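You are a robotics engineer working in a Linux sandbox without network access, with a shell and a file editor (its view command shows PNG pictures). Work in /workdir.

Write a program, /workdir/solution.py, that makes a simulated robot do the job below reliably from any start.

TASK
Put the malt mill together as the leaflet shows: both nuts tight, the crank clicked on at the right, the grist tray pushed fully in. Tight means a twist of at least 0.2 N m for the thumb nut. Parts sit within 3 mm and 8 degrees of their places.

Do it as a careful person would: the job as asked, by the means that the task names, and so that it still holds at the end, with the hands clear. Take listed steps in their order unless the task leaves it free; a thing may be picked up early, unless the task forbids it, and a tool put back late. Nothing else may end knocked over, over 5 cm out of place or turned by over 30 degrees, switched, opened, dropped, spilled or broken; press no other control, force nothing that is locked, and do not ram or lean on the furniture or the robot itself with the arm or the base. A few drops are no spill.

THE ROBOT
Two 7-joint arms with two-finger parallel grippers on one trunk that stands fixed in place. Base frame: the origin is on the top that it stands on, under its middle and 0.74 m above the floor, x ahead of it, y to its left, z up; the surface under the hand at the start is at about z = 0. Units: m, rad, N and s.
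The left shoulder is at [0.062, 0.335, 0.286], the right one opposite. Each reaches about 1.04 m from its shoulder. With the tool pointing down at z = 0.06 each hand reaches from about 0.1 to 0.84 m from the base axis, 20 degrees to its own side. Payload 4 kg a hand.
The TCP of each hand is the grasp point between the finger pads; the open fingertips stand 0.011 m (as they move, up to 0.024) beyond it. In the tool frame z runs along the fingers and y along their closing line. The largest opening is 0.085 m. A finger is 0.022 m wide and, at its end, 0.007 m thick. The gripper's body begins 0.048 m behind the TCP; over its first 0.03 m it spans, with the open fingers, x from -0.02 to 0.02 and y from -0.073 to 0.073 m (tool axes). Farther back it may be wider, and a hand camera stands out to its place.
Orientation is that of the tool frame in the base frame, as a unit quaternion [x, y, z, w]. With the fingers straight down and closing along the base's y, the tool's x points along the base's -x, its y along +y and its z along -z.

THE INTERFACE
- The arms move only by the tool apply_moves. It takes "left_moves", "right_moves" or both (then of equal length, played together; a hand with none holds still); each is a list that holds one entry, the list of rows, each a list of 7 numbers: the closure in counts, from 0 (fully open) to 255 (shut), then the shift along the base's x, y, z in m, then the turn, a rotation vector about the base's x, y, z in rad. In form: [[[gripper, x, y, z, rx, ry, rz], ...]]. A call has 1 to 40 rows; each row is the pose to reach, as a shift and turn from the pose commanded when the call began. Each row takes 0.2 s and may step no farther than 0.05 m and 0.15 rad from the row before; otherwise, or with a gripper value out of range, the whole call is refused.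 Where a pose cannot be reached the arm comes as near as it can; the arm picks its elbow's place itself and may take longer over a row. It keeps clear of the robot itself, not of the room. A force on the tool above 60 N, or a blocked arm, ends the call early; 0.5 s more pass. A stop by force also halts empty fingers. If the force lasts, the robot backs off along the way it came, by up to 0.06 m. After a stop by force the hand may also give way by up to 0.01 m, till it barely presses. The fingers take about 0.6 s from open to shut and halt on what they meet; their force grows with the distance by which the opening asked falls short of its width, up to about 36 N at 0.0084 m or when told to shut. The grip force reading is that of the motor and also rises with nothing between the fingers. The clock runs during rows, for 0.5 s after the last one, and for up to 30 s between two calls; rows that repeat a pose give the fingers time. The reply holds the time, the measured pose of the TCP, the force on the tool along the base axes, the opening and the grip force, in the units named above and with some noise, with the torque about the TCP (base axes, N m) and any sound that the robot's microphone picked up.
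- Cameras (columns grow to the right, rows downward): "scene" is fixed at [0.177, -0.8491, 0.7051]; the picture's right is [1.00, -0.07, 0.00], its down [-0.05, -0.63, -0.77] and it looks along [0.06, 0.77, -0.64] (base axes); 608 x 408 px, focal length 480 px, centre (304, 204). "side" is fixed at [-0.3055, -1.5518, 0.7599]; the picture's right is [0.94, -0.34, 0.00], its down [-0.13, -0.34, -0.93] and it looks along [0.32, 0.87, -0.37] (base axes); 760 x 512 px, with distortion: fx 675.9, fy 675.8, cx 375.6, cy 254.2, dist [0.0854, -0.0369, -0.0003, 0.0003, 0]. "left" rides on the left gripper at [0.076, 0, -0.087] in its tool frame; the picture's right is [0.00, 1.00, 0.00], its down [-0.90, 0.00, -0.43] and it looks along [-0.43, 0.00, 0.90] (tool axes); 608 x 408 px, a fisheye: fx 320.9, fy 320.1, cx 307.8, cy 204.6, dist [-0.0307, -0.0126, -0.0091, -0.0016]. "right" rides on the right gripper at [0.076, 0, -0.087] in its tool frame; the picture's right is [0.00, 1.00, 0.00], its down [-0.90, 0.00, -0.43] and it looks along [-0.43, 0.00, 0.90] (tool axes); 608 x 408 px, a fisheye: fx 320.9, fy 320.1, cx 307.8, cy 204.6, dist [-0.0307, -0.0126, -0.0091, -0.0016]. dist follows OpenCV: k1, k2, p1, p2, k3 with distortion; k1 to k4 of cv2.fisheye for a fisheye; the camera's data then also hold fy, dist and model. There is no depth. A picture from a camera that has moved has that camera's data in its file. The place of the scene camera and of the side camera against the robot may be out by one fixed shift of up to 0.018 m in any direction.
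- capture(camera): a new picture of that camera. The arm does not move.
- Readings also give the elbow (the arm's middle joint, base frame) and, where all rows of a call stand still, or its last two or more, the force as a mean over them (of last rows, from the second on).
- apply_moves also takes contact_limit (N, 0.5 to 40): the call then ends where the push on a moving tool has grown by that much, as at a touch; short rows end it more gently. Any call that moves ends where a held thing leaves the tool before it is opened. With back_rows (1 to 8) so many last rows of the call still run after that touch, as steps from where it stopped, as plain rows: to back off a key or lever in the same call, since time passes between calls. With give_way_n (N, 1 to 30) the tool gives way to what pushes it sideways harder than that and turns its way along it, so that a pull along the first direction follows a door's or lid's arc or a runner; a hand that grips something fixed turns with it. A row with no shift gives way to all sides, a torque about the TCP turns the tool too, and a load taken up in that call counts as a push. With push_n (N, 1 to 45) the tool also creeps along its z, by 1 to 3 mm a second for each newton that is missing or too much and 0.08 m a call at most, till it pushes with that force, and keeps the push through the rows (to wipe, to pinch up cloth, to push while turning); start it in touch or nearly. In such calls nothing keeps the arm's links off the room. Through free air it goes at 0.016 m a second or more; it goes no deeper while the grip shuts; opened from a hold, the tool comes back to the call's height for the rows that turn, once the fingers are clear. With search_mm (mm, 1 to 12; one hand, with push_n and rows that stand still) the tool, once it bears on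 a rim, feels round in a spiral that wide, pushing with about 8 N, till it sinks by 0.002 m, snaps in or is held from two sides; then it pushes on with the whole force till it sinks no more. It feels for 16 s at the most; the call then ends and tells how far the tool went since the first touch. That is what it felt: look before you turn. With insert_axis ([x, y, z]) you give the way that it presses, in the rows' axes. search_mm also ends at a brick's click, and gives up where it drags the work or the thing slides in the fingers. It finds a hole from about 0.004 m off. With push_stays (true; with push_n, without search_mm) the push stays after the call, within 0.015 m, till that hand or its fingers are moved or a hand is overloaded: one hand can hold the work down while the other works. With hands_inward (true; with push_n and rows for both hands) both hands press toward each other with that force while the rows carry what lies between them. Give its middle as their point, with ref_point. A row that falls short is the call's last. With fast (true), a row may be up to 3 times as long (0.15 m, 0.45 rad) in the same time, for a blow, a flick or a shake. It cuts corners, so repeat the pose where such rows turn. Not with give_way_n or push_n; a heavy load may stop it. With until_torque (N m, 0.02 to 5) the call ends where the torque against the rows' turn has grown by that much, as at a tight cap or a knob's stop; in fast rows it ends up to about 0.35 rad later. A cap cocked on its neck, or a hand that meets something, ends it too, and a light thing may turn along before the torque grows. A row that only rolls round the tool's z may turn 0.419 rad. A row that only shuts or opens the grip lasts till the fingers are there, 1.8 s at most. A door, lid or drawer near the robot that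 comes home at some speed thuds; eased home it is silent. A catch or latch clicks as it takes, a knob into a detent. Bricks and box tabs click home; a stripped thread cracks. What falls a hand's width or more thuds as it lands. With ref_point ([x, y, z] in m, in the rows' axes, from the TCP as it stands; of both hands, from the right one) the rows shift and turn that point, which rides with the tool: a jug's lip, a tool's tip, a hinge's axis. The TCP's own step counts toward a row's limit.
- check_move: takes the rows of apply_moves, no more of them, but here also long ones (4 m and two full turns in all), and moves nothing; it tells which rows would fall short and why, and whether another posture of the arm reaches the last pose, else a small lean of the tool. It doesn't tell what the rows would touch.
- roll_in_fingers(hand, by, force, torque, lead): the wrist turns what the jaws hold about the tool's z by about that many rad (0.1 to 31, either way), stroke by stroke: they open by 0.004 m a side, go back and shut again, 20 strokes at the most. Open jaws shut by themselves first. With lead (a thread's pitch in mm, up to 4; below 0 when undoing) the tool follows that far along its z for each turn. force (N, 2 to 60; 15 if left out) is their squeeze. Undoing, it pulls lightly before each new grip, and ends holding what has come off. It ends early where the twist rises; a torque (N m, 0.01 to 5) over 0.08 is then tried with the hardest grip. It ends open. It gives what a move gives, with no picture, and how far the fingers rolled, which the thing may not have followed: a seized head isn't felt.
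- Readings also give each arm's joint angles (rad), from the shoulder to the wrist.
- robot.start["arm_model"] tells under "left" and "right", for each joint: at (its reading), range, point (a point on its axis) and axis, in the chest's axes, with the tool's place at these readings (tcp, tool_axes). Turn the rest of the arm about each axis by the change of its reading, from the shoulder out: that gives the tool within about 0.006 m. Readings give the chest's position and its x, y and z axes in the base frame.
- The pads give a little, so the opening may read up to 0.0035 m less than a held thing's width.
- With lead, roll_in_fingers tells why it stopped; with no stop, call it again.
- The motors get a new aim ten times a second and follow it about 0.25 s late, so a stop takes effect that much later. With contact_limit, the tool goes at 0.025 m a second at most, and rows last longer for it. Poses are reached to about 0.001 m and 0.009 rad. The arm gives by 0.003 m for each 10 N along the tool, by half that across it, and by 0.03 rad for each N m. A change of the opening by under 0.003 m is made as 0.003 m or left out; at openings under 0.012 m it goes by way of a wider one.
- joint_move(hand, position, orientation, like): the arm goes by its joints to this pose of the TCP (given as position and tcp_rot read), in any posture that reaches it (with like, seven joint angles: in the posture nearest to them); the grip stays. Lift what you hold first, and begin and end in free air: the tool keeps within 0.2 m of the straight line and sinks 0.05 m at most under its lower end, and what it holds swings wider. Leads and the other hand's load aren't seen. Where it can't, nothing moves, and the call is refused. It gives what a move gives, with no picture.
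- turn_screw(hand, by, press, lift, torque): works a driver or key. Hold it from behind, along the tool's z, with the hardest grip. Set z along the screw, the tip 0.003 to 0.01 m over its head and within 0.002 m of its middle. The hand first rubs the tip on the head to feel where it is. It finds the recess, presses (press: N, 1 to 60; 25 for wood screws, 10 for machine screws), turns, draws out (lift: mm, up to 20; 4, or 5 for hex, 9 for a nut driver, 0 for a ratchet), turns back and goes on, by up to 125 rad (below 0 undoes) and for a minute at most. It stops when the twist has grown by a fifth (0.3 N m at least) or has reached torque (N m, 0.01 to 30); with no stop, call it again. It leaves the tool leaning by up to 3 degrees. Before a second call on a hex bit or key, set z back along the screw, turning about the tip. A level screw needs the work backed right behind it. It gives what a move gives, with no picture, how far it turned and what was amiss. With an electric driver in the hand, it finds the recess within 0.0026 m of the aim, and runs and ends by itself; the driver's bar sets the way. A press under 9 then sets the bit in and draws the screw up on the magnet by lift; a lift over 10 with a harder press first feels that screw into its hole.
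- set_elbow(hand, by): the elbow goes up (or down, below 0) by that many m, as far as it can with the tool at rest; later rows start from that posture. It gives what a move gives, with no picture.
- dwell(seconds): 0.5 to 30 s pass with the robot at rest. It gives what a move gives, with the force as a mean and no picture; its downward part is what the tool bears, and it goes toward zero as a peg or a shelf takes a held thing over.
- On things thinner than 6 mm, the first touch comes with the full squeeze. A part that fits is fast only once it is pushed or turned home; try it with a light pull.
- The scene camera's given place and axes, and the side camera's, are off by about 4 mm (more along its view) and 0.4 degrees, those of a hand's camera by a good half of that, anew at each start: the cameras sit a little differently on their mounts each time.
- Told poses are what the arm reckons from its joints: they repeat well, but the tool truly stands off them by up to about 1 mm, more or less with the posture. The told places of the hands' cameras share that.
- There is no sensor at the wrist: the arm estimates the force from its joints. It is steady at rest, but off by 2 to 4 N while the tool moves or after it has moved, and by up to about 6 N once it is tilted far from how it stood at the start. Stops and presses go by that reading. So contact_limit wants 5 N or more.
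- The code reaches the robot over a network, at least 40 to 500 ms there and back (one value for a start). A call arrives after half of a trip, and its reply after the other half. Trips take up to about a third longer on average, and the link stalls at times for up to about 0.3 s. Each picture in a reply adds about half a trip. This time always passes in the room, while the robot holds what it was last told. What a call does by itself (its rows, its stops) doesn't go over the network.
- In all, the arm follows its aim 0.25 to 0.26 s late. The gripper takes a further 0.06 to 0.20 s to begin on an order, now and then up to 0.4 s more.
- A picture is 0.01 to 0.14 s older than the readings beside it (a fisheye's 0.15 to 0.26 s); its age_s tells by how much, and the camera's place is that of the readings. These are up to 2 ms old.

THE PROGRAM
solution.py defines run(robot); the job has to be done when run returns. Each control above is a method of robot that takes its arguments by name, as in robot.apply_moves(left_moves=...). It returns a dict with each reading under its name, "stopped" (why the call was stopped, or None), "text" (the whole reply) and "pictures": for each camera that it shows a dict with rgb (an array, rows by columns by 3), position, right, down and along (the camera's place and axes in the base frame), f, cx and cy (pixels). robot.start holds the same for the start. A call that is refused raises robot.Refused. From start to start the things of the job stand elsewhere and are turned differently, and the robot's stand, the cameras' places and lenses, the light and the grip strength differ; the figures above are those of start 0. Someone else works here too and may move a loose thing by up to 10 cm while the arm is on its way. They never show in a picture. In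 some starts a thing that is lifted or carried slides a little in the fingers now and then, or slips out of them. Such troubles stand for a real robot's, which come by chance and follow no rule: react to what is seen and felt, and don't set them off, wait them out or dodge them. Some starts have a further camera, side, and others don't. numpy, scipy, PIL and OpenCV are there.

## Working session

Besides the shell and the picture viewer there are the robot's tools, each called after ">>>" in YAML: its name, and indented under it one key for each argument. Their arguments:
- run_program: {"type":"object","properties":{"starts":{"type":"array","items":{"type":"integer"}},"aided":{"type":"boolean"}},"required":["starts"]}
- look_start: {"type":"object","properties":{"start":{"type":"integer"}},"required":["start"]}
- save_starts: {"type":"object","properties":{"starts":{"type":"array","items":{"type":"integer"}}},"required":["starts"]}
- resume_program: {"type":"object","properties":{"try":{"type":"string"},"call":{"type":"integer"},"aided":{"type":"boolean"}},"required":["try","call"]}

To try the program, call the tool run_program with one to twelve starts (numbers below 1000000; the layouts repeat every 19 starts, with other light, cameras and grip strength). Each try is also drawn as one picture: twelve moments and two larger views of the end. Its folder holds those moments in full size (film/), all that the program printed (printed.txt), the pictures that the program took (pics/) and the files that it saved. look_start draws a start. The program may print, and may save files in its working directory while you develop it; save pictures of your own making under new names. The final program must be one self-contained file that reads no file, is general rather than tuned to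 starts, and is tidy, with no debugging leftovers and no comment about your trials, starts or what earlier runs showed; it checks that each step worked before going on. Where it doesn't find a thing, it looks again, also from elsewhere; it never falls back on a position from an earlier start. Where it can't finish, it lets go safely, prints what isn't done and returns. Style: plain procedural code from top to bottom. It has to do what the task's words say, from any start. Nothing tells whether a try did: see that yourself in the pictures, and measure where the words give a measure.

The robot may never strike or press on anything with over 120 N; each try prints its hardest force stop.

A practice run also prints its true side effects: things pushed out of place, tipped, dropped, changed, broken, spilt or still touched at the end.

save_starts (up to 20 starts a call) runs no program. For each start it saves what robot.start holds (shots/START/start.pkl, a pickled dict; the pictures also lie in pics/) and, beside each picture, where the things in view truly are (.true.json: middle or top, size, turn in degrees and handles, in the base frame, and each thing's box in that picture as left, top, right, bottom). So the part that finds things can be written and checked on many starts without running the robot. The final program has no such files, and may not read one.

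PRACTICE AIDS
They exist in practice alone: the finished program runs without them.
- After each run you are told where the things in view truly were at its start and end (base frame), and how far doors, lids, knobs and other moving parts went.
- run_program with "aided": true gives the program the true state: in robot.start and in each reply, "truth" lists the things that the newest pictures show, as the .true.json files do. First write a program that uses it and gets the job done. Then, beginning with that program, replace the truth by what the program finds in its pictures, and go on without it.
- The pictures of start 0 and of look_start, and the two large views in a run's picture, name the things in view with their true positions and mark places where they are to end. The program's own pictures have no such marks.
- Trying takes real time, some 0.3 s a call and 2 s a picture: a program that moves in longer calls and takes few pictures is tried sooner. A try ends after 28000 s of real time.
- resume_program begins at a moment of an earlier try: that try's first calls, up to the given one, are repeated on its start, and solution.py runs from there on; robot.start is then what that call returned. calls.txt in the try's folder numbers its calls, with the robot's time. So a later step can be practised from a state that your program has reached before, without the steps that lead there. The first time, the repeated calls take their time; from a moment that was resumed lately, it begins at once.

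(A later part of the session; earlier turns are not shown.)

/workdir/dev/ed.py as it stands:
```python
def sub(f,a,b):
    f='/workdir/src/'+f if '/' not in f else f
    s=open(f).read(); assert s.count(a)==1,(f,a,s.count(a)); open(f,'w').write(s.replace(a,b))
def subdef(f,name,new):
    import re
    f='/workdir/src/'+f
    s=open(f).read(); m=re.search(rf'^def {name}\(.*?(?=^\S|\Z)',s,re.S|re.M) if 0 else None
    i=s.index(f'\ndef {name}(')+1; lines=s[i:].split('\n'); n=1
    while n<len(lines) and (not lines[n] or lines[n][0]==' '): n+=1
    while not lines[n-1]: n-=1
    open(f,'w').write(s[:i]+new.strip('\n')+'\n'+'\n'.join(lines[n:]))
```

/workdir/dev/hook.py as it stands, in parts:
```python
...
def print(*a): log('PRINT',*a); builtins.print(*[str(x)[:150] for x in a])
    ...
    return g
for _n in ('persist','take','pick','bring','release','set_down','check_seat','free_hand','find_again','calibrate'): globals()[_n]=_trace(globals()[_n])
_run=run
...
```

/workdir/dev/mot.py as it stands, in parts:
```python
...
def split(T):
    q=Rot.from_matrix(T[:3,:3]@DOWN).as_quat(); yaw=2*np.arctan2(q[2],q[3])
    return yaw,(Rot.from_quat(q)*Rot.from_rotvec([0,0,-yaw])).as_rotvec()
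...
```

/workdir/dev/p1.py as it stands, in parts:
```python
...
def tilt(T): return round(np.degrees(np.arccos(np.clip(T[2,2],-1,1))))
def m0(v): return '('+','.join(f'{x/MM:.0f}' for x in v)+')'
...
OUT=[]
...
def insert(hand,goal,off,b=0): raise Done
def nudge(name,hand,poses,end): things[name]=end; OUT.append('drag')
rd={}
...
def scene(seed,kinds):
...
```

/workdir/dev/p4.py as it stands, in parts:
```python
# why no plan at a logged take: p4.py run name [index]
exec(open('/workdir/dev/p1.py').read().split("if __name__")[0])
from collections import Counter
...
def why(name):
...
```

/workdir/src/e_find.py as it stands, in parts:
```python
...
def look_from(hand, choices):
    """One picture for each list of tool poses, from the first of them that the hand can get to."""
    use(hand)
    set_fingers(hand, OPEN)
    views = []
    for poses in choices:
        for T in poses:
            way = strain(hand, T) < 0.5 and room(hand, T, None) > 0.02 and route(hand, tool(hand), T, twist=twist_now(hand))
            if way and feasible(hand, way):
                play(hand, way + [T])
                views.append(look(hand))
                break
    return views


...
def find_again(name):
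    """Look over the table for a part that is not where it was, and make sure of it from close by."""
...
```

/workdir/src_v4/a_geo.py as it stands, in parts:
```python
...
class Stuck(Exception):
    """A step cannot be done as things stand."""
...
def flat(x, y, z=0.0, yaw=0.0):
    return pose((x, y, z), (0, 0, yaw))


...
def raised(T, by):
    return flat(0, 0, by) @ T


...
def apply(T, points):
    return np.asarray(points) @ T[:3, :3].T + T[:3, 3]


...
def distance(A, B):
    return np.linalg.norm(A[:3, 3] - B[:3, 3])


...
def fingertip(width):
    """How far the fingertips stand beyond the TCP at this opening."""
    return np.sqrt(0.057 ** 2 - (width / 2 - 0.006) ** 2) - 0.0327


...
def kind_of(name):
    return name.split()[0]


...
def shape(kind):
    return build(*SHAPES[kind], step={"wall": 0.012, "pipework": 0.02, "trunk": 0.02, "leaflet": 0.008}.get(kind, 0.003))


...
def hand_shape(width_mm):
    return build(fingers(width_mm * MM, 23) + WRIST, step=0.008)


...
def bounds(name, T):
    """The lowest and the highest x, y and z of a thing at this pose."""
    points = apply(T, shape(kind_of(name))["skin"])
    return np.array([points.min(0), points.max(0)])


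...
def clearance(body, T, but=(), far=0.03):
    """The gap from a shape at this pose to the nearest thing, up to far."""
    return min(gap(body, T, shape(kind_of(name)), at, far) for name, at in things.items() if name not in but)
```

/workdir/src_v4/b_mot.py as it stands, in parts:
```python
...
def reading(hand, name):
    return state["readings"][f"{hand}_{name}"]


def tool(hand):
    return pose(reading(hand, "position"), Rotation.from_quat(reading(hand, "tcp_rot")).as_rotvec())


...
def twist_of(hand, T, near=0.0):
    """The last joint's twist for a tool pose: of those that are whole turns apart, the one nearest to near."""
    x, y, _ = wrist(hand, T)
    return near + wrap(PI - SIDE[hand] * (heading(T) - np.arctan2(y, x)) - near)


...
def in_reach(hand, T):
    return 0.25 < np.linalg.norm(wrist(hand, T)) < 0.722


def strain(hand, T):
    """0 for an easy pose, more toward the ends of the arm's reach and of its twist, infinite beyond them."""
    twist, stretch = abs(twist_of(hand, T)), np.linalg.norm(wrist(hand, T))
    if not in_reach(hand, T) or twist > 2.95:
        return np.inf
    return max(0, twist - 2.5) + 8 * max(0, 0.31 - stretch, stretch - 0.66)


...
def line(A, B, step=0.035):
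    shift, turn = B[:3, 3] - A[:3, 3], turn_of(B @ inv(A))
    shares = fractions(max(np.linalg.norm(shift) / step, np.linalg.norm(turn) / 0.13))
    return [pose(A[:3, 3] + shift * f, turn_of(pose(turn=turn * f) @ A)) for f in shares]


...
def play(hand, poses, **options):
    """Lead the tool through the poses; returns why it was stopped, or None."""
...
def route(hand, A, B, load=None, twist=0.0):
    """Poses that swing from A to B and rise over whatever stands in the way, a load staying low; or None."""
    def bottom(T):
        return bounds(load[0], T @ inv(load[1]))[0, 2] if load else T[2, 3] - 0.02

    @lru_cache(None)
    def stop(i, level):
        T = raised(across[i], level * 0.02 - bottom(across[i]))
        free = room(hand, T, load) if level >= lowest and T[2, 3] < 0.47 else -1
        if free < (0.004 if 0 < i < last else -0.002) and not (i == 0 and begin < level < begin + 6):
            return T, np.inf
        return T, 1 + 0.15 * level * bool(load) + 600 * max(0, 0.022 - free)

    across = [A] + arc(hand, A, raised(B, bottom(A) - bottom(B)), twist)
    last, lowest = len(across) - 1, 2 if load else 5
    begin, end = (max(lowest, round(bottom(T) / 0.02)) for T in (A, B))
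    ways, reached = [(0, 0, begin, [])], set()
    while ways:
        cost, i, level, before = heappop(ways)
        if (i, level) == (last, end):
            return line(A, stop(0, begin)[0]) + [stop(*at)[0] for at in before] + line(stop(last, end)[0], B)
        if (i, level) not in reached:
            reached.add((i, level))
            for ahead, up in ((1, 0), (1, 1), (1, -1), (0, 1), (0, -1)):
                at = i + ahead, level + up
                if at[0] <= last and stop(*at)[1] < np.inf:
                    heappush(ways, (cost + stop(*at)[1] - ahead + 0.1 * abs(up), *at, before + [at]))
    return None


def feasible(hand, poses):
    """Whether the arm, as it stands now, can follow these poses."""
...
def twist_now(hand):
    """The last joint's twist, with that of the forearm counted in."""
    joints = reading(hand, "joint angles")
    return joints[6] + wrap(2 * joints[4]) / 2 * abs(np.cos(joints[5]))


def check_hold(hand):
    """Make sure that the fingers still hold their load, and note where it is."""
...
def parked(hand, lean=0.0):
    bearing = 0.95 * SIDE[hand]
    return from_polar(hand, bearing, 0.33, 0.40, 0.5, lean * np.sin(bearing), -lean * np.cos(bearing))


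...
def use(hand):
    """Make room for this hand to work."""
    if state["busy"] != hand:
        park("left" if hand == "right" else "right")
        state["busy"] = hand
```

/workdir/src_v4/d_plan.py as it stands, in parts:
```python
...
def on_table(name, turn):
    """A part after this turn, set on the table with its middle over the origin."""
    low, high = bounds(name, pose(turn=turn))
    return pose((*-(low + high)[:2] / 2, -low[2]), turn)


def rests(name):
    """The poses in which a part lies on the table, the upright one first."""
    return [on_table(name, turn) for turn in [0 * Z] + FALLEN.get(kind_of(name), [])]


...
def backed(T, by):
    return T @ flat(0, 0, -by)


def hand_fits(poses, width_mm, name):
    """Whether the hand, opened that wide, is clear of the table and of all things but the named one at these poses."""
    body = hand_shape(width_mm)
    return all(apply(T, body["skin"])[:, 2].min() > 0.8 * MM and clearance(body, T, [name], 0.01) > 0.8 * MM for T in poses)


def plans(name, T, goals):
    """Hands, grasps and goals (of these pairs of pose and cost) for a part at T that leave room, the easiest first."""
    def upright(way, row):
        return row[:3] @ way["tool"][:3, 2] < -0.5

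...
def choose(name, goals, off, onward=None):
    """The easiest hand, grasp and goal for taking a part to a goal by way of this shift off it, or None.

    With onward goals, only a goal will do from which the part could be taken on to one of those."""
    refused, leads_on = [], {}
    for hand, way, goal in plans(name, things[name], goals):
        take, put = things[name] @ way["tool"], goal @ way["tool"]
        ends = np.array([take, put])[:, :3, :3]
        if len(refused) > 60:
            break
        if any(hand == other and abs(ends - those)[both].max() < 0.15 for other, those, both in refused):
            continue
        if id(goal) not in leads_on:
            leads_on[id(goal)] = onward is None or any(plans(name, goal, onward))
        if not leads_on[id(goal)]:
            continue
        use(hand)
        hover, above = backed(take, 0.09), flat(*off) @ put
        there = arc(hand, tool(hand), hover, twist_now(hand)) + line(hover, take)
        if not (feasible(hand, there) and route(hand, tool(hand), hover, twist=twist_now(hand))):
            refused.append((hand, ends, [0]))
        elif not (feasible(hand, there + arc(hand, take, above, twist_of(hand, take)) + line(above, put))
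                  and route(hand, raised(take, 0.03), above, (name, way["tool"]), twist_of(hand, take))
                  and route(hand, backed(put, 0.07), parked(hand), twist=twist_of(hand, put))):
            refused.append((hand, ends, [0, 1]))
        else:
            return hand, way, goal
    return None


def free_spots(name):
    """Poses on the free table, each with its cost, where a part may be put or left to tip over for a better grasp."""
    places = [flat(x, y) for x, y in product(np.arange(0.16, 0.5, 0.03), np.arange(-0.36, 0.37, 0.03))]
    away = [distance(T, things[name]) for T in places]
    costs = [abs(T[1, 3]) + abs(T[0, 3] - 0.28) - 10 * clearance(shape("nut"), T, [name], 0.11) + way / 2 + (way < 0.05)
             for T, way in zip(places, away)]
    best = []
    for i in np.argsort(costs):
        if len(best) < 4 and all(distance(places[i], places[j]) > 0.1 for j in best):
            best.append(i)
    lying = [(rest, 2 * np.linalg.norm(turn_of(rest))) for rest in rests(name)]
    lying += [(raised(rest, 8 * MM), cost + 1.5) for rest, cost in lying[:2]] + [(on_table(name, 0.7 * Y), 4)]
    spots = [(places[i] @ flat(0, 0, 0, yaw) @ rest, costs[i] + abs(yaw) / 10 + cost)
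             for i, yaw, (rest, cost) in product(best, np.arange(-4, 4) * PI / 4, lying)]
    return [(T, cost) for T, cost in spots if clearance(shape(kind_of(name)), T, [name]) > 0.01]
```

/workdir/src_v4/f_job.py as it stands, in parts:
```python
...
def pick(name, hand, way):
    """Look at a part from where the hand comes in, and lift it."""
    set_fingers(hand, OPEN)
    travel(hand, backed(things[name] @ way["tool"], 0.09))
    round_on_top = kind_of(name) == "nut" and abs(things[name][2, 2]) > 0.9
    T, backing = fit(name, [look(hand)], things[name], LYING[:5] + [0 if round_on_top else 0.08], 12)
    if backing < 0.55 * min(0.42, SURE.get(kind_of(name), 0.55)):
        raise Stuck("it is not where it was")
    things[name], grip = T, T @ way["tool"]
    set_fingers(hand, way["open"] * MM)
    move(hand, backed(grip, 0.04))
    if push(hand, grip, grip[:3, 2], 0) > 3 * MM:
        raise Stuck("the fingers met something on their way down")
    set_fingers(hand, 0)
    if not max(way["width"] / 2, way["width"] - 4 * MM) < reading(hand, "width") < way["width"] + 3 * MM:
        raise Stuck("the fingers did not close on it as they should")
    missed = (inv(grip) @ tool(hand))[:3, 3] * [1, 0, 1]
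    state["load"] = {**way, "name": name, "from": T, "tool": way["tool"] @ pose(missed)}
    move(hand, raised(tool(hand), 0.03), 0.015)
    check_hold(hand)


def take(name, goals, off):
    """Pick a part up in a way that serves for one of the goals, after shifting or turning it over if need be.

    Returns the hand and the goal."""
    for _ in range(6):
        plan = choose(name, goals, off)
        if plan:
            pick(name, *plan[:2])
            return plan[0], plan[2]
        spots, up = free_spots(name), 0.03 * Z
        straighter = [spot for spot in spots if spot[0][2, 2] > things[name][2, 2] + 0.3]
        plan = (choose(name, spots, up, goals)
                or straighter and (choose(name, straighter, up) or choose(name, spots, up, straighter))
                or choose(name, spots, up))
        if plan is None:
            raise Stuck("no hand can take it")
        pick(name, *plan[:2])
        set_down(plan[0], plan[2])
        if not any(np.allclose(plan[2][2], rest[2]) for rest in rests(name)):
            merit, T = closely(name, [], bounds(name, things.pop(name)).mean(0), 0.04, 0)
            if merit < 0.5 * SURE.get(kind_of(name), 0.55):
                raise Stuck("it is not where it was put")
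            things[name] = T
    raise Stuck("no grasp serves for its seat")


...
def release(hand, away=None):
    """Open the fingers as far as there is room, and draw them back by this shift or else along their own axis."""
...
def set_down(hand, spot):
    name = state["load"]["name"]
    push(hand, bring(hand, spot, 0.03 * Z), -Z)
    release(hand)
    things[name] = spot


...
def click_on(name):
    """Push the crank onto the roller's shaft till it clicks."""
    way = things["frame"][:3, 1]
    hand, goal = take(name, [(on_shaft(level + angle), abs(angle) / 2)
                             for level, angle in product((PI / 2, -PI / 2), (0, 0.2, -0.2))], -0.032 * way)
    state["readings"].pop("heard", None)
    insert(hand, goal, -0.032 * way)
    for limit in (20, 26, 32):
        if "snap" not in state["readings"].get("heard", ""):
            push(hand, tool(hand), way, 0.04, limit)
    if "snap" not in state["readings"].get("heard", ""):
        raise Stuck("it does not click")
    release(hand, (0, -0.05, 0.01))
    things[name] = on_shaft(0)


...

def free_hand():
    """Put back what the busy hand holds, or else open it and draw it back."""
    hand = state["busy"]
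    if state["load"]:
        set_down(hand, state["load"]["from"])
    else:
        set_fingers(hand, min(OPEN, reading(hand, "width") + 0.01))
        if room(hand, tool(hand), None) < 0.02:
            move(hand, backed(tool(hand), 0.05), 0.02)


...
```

```bash
cd /workdir; cat > /tmp/e.py <<'E'
exec(open('/workdir/dev/ed.py').read())
subdef('b_mot.py','room','''
def room(hand, T, load=None):
    """How far the hand at this pose, and its load if it has one, are from all things."""
    if not in_reach(hand, T):
        return -1.0
    if not load:
        return clearance(hand_shape(round(reading(hand, "width") / 0.01) * 10), T)
    return min(clearance(hand_shape(round(load["width"] / MM)), T, [load["name"]]),
               clearance(shape(kind_of(load["name"])), T @ inv(load["tool"]), [load["name"]]))
''')
sub('b_mot.py','''bounds(load[0], T @ inv(load[1]))[0, 2] if load''','''bounds(load["name"], T @ inv(load["tool"]))[0, 2] if load''')
sub('b_mot.py','''        if free < (0.004 if 0 < i < last else -0.002) and not (i == 0 and begin < level < begin + 6):
''','''        if free < (at_first if i == 0 else -0.002 if i == last else 0.004):
''')
sub('b_mot.py','''    last, lowest = len(across) - 1, 2 if load else 5
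''','''    last, lowest, at_first = len(across) - 1, 2 if load else 5, np.clip(room(hand, A, load), -0.5, 0) - 0.003
''')
subdef('b_mot.py','travel','''
def clear_way(hand, T):
    """A route to a pose that the arm, as it stands and with its load, can follow; or None."""
    poses = route(hand, tool(hand), T, state["load"], twist_now(hand))
    return poses + [T] if poses and feasible(hand, poses) else None


def travel(hand, T):
    """Go to a pose over everything that stands in the way."""
    poses = route(hand, tool(hand), T, state["load"], twist_now(hand))
    if poses is None:
        raise Stuck(f"the {hand} hand has no clear way")
    stopped = play(hand, poses + [T])
    if state["load"]:
        check_hold(hand)
    if stopped:
        raise Stuck(f"the {hand} hand was stopped on its way ({stopped})")
''')
sub('e_find.py','''            way = strain(hand, T) < 0.5 and room(hand, T, None) > 0.02 and route(hand, tool(hand), T, twist=twist_now(hand))
            if way and feasible(hand, way):
                play(hand, way + [T])
''','''            way = strain(hand, T) < 0.5 and room(hand, T) > 0.02 and clear_way(hand, T)
            if way:
                play(hand, way)
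''')
sub('d_plan.py','''def hand_fits(''','''def lifted(hand, T, load):
    """Where the tool goes from a grasp: straight up, or back along its axis where that leaves more room."""
    return max(raised(T, 0.03), raised(backed(T, 0.05), 0.01), key=lambda end: min(0, room(hand, end, load)))


def hand_fits(''')
sub('d_plan.py','''        hover, above = backed(take, 0.09), flat(*off) @ put
''','''        hover, above, load = backed(take, 0.09), flat(*off) @ put, {**way, "name": name}
''')
sub('d_plan.py','''route(hand, raised(take, 0.03), above, (name, way["tool"]), twist_of(hand, take))''','''route(hand, lifted(hand, take, load), above, load, twist_of(hand, take))''')
sub('f_job.py','''    move(hand, raised(tool(hand), 0.03), 0.015)
    check_hold(hand)
''','''    move(hand, lifted(hand, tool(hand), state["load"]), 0.015)
    check_hold(hand)


def drag(name):
    """Press on a part with shut fingers, and draw it away from the things that hem it in."""
    def room_after(shift):
        return clearance(shape(kind_of(name)), flat(*shift) @ things[name], [name], 0.06)

    points = apply(things[name], shape(kind_of(name))["points"])
    top, least = points[points[:, 2] > points[:, 2].max() - 2 * MM].mean(0), min(0, room_after(0 * X)) - 2 * MM
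    shifts = [apply(flat(0, 0, 0, yaw), 0.06 * X) for yaw in np.arange(16) * PI / 8]
    shifts = [shift for shift in shifts if all(room_after(shift * share) > least for share in np.linspace(0.1, 1, 7))]
    shifts.sort(key=lambda shift: np.linalg.norm(top + shift - 0.25 * X) - 3 * room_after(shift))
    for shift, pitch, yaw, hand in product(shifts[:4], (0, 0.3, -0.3, 0.6, -0.6, 0.85), np.arange(8) * PI / 4, SIDE):
        T = aim(top + 8 * MM * abs(np.sin(pitch)) * Z, yaw, pitch) @ flat(0, 0, -fingertip(0))
        poses = [backed(raised(T, 0.012), 0.07), raised(T, 0.012), T, flat(*shift / 2) @ T, flat(*shift) @ T]
        if all(strain(hand, at) < 0.5 for at in poses) and hand_fits(poses + [backed(poses[1], 0.03)], 0, name):
            use(hand)
            set_fingers(hand, 0)
            way = clear_way(hand, poses[0])
            if way and feasible(hand, way + line(poses[0], T) + line(T, poses[-1])):
                travel(hand, poses[0])
                move(hand, poses[1])
                push(hand, T, -Z, 0.005)
                move(hand, raised(tool(hand), -1.2 * MM))
                move(hand, flat(*shift) @ tool(hand), 0.004, contact_limit=20)
                move(hand, backed(raised(tool(hand), 0.01), 0.06))
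                return
    raise Stuck("no hand can take it")
''')
subdef('f_job.py','take','''
def take(name, goals, off):
    """Pick a part up in a way that serves for one of the goals, after shifting or turning it over if need be.

    Returns the hand and the goal."""
    for _ in range(7):
        plan = choose(name, goals, off)
        if plan:
            pick(name, *plan[:2])
            return plan[0], plan[2]
        spots, up = free_spots(name), 0.03 * Z
        straighter = [spot for spot in spots if spot[0][2, 2] > things[name][2, 2] + 0.3]
        plan = (choose(name, spots, up, goals)
                or straighter and (choose(name, straighter, up) or choose(name, spots, up, straighter))
                or choose(name, spots, up))
        if plan:
            pick(name, *plan[:2])
            set_down(plan[0], plan[2])
        else:
            drag(name)
        if not plan or not any(np.allclose(plan[2][2], rest[2]) for rest in rests(name)):
            find_again(name)
    raise Stuck("no grasp serves for its seat")
''')
sub('f_job.py','''    if "snap" not in state["readings"].get("heard", ""):
        raise Stuck("it does not click")
''','''    if "snap" not in state["readings"].get("heard", ""):
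        move(hand, flat(*-0.035 * way) @ tool(hand), 0.005, contact_limit=20)
        raise Stuck("it does not click")
''')
subdef('f_job.py','free_hand','''
def put_aside(hand):
    """Set the load down on a free spot or where it came from; if the hand can get to neither, right under it."""
    load, name = state["load"], state["load"]["name"]
    for spot, _ in sorted(free_spots(name) + [(load["from"], 1)], key=lambda spot: spot[1]):
        put = spot @ load["tool"]
        if (strain(hand, put) < 1 and hand_fits([put, backed(put, 0.06)], round(load["width"] / MM) + 4, name)
                and clear_way(hand, raised(put, 0.03))):
            return set_down(hand, spot)
    push(hand, tool(hand), -Z, bounds(name, things[name])[0, 2] + 0.01)
    release(hand)


def free_hand():
    """Put aside what the busy hand holds, or else open it and draw it back."""
    hand = state["busy"]
    if state["load"]:
        put_aside(hand)
    else:
        set_fingers(hand, min(OPEN, reading(hand, "width") + 0.01))
        if room(hand, tool(hand)) < 0.02:
            move(hand, backed(tool(hand), 0.05), 0.02)
''')
E
python3 /tmp/e.py; grep -n "room(.*None" src/*.py; cat > /tmp/e2.py <<'E'
s=open('/workdir/dev/p1.py').read()
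s=s.replace("def nudge(name,hand,poses,end): things[name]=end; OUT.append('drag')","""def find_again(name): pass
def set_fingers(h,w): pass
def travel(h,T): HAND[0]=h; put_tool(h,T)
HAND=[0]
def put_tool(h,T): rd.update({f'{h}_position':T[:3,3],f'{h}_tcp_rot':Rotation.from_matrix(T[:3,:3]).as_quat()})
def push(h,T,*a): put_tool(h,T)
def move(h,T,step=0,**k):
    if k: things[NAME]=flat(*(T-tool(h))[:2,3])@things[NAME]; OUT.append(f'drag{m0((T-tool(h))[:2,3])}l{180-tilt(T)}'); put_tool(h,parked(h))
    elif step==0 and HAND[0] and distance(T,tool(h))<0.075 and T[2,3]<tool(h)[2,3]: put_tool(h,T)""")
open('/workdir/dev/p1.py','w').write(s)
E
python3 /tmp/e2.py; export OMP_NUM_THREADS=1 OPENBLAS_NUM_THREADS=1; (timeout 500 python3 dev/p1.py 0 70 > /tmp/p0.txt 2>&1 & timeout 500 python3 dev/p1.py 1000 70 > /tmp/p1.txt 2>&1; wait); cat /tmp/p0.txt /tmp/p1.txt | wc -l; grep -hE "STUCK|drag|Error" /tmp/p0.txt /tmp/p1.txt
```

```text
src/b_mot.py:127:def room(hand, T, load=None):
130
37 guard 145 (376,440) cap 1 100 drag(-23,-55)l0 lw3l58 >40 rw16l0 ok 11s
42 guard 145 (316,96) frame 0 drag(-60,0)l34 lw3l58 >40 rw16l0 ok 15s
43 hopper 66 (541,188) leaflet 0 drag(-42,42)l0 rw2l33 ok 12s
50 guard 154 (266,203) frame 44 drag(-42,-42)l0 drag(-23,-55)l0 drag(-55,-23)l0 drag(55,23)l0 drag(-55,-23)l0 drag(55,23)l0 drag(-55,-23)l0 STUCK no grasp serves for its seat 29s
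1000 nut 2 180 (487,117) leaflet 5 drag(-23,55)l34 lw25l56 >90+ lw25l45 ok 13s
1011 cap 1 0 (417,147) frame 0 drag(-60,0)l17 drag(23,55)l17 rw62l0 ok 14s
1013 guard 145 (474,130) leaflet 6 drag(-42,42)l34 drag(-55,23)l17 lw3l58 >40 rw16l0 ok 23s
1014 nut 1 90 (383,63) frame 14 drag(-60,0)l17 rw25l0 >90 rw25l45 ok 9s
1034 tray 180 (349,-242) cradle 20 lw58l0 >180 lw8l45 >90 rw8l0 >90 rw8l0 >90 rw8l0 >90 rw8l0 >90 rw8l0 >90 STUCK no grasp serves for its seat 41s
1041 tray 90 (334,-157) rack 0 rw40l45 >90 rw8l0 >90 rw8l0 >90 rw8l0 >90 rw8l0 >90 rw8l0 >90 rw8l0 >90 STUCK no grasp serves for its seat 38s
1048 guard 154 (246,212) cap 1 100 drag(23,-55)l0 drag(-42,-42)l0 drag(55,23)l0 drag(-55,-23)l0 drag(55,23)l0 drag(-55,-23)l0 drag(55,23)l0 STUCK no grasp serves for its seat 31s
```

```bash
cd /workdir; cat > /tmp/d.py <<'E'
exec(open('/workdir/dev/p4.py').read().split("if __name__=='__main__':\n    snap")[0])
step=scene(1041,[]); NAME='tray'
for rest in rests('tray')[1:]:
  for yaw in (0,PI/2,PI,-PI/2):
    things['tray']=flat(0.22,0.0,0,yaw)@rest
    if yaw==0: why('tray')
    sp=free_spots('tray'); st=[s for s in sp if s[0][2,2]>things['tray'][2,2]+0.3]
    p=list(islice(plans('tray',things['tray'],st),50)); r=choose('tray',st,0.03*Z)
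    print(np.round(things['tray'][2,:3]),len(st),len(p),r and (tilt(r[2]),r[1]['width']))
E
python3 /tmp/d.py
```

```text
tray 90 (220,0,29) rel (-177,30,29)
   {(2, 'self'): 78, (2, 'reach'): 4, (2, 'rack'): 2, (40, 'trunk'): 28, (40, 'self'): 22, (40, 'hopper'): 6} good 36 Counter({(40, 15): 23, (40, 0): 8, (2, 45): 4, (40, 30): 1})
[0. 1. 0.] 96 50 (0, 0.0025)
[0. 1. 0.] 96 50 (40, 0.04)
[0. 1. 0.] 96 0 None
[0. 1. 0.] 96 36 (40, 0.04)
tray 90 (220,0,29) rel (-177,30,29)
   {(2, 'self'): 78, (2, 'reach'): 6, (40, 'trunk'): 28, (40, 'self'): 22, (40, 'hopper'): 6} good 36 Counter({(40, 15): 23, (40, 0): 8, (2, 45): 4, (40, 30): 1})
[ 0. -1.  0.] 96 50 (0, 0.0025)
[ 0. -1.  0.] 96 50 (40, 0.04)
[ 0. -1.  0.] 96 0 None
[ 0. -1.  0.] 96 38 (40, 0.04)
tray 90 (220,0,57) rel (-177,30,57)
   {(8, 'self'): 36, (8, 'trunk'): 6, (8, 'hopper'): 10, (8, 'nut 1'): 2, (58, 'self'): 74, (58, 'hopper'): 5, (58, 'guard'): 9} good 122 Counter({(40, 30): 24, (40, 15): 24, (8, 15): 16, (40, 60): 16, (40, 45): 16, (8, 30): 8, (8, 0): 8, (40, 0): 8, (8, 45): 2})
[-1.  0.  0.] 96 50 (40, 0.008)
[-1.  0.  0.] 96 50 (0, 0.0584)
[-1.  0.  0.] 96 50 (0, 0.008)
[-1.  0.  0.] 96 50 (0, 0.0584)
tray 180 (220,0,20) rel (-177,30,20)
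   {(8, 'table'): 8, (8, 'self'): 58, (8, 'trunk'): 14, (58, 'table'): 8, (58, 'self'): 48, (58, 'hopper'): 7, (2, 'table'): 8, (2, 'self'): 80} good 33 Counter({(58, 15): 17, (58, 0): 8, (8, 0): 4, (8, 15): 4})
[ 0.  0. -1.] 224 0 None
[ 0.  0. -1.] 224 50 (90, 0.008)
[ 0.  0. -1.] 224 0 None
[ 0.  0. -1.] 224 50 (90, 0.008)
```

```bash
cd /workdir; cat > /tmp/d.py <<'E'
exec(open('/workdir/dev/p1.py').read().split("if __name__")[0])
step=scene(1041,[])
_c=choose; _r=route; N=[]
def route(*a,**k):
    r=_r(*a,**k); N.append((len(a),r is not None)); return r
def choose(name,goals,off,onward=None):
    N.clear(); r=_c(name,goals,off,onward); from collections import Counter
    print(m0(things[name][:3,3]),np.round(things[name][2,:3]),len(goals),onward and len(onward),'plans',len(list(islice(plans(name,things[name],goals),100))),dict(Counter(N)),r and (tilt(r[2]),r[1]['width']),flush=True); 
    if len(OUT)>4: raise Done
    return r
try: step('tray')
except Done: pass
E
python3 /tmp/d.py
```

```text
(314,-169,29) [0. 1. 0.] 1 None plans 0 {} None
(314,-169,29) [0. 1. 0.] 256 1 plans 100 {(3, True): 2, (5, True): 1} (90, 0.04)
(200,30,45) [-1.  0.  0.] 1 None plans 4 {(3, True): 2, (5, False): 2} None
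(200,30,45) [-1.  0.  0.] 256 1 plans 100 {(3, True): 2, (5, True): 1} (90, 0.008)
(200,0,45) [-1.  0.  0.] 1 None plans 4 {(3, True): 2, (5, False): 2} None
(200,0,45) [-1.  0.  0.] 256 1 plans 100 {(3, True): 2, (5, True): 1} (90, 0.008)
(200,30,45) [-1.  0.  0.] 1 None plans 4 {(3, True): 2, (5, False): 2} None
```

```bash
cd /workdir; cat > /tmp/e.py <<'E'
exec(open('/workdir/dev/ed.py').read())
sub('f_job.py','''    for _ in range(7):
        plan = choose(name, goals, off)''','''    for count in range(7):
        plan = choose(name, goals, off)''')
sub('f_job.py','''        plan = (choose(name, spots, up, goals)
''','''        plan = (count % 2 == 0 and choose(name, spots, up, goals)
''')
sub('d_plan.py','''[:3, 2] < -0.5''','''[:3, 2] < -0.42''')
E
python3 /tmp/e.py; export OMP_NUM_THREADS=1 OPENBLAS_NUM_THREADS=1; (timeout 550 python3 dev/p1.py 2000 60 guard tray hopper > /tmp/p0.txt 2>&1 & timeout 550 python3 dev/p1.py 3000 90 cap nut plate crank roller > /tmp/p1.txt 2>&1; wait); wc -l /tmp/p0.txt /tmp/p1.txt; grep -hE "STUCK|drag|Error" /tmp/p0.txt /tmp/p1.txt; for s in 50 1048 1034 1041; do python3 dev/p1.py $s 1; done
```

```text
  51 /tmp/p0.txt
  90 /tmp/p1.txt
 141 total
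2004 guard 145 (307,86) frame 25 drag(-55,-23)l0 drag(-42,-42)l0 lw3l58 >40 rw16l0 ok 25s
2020 guard 154 (295,6) frame 1 drag(-55,23)l0 drag(0,60)l0 lw3l65 >154 lw3l65 >154 lw3l64 >154 lw3l65 >154 lw3l64 >154 STUCK no grasp serves for its seat 64s
2032 guard 154 (191,99) frame 39 lw3l65 >154 lw3l65 >154 lw3l65 >154 lw3l65 >154 lw3l65 >154 lw3l65 >154 lw3l65 >154 STUCK no grasp serves for its seat 61s
2041 guard 154 (295,385) trunk 97 lw3l65 >154 lw3l65 >154 lw3l64 >154 lw3l65 >154 lw3l64 >154 lw3l65 >154 lw3l64 >154 STUCK no grasp serves for its seat 89s
2042 guard 154 (286,203) frame 87 drag(-42,-42)l0 drag(-23,-55)l0 drag(0,-60)l0 drag(-42,-42)l0 drag(42,42)l0 drag(-42,-42)l0 drag(42,42)l0 STUCK no grasp serves for its seat 35s
3074 nut 1 90 (464,55) frame 0 drag(23,-55)l17 drag(0,-60)l0 rw25l0 >90 rw25l45 ok 13s
3089 nut 2 90 (468,46) frame 4 drag(23,-55)l17 lw25l23 >40 rw25l0 ok 9s
Still running in the background as job /tmp/bash_jobs.1000/21884aed056b (pid 10401).
```

```bash
cd /workdir; kill -- -$(cat /tmp/bash_jobs.1000/21884aed056b/pid) 2>/dev/null; cat > /tmp/e.py <<'E'
exec(open('/workdir/dev/ed.py').read())
sub('d_plan.py','''    lying += [(raised(rest, 8 * MM), cost + 1.5) for rest, cost in lying[:2]] + [(on_table(name, 0.7 * Y), 4)]
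''','''    lying += [(raised(rest, 8 * MM), cost + 1.5) for rest, cost in lying[:2]]
    lying += [(on_table(name, 0.7 * axis), 4) for axis in (X, Y)]
''')
E
python3 /tmp/e.py; export OMP_NUM_THREADS=1 OPENBLAS_NUM_THREADS=1; (for s in 2020 2032 2041 2042; do python3 dev/p1.py $s 1 guard tray hopper; done) & (for s in 50 1048 1034 1041; do python3 dev/p1.py $s 1; done); wait
```

```text
2020 guard 154 (295,6) frame 1 drag(-55,23)l0 drag(0,60)l0 lw3l65 >40 rw16l0 ok 17s
2032 guard 154 (191,99) frame 39 lw3l65 >40 rw16l0 ok 4s
50 guard 154 (266,203) frame 44 drag(-42,-42)l0 drag(-23,-55)l0 drag(-55,-23)l0 lw3l64 >40 rw16l0 ok 22s
2041 guard 154 (295,385) trunk 97 lw3l65 >40 rw16l0 ok 4s
1048 guard 154 (246,212) cap 1 100 rw3l64 >40 rw16l0 ok 8s
1034 tray 180 (349,-242) cradle 20 lw58l0 >180 lw8l45 >90 rw8l0 >90 rw8l11 >40 rw8l0 ok 26s
2042 guard 154 (286,203) frame 87 drag(-42,-42)l0 drag(-23,-55)l0 drag(0,-60)l0 drag(-42,-42)l0 drag(42,42)l0 drag(-42,-42)l0 drag(42,42)l0 STUCK no grasp serves for its seat 42s
1041 tray 90 (334,-157) rack 0 rw40l45 >90 rw8l11 >40 rw8l0 ok 14s
```

```bash
cd /workdir; sed -i "s/'free_hand','find_again','calibrate')/'free_hand','find_again','calibrate','drag','put_aside')/" dev/hook.py; echo "exec(open('/workdir/dev/hook.py').read())" > solution.py; python3 -c "exec(open('solution.py').read())"; cat src/*.py > /tmp/all.py; python3 -m pyflakes /tmp/all.py 2>&1 | head
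```

```text
python3.13: No module named pyflakes
```

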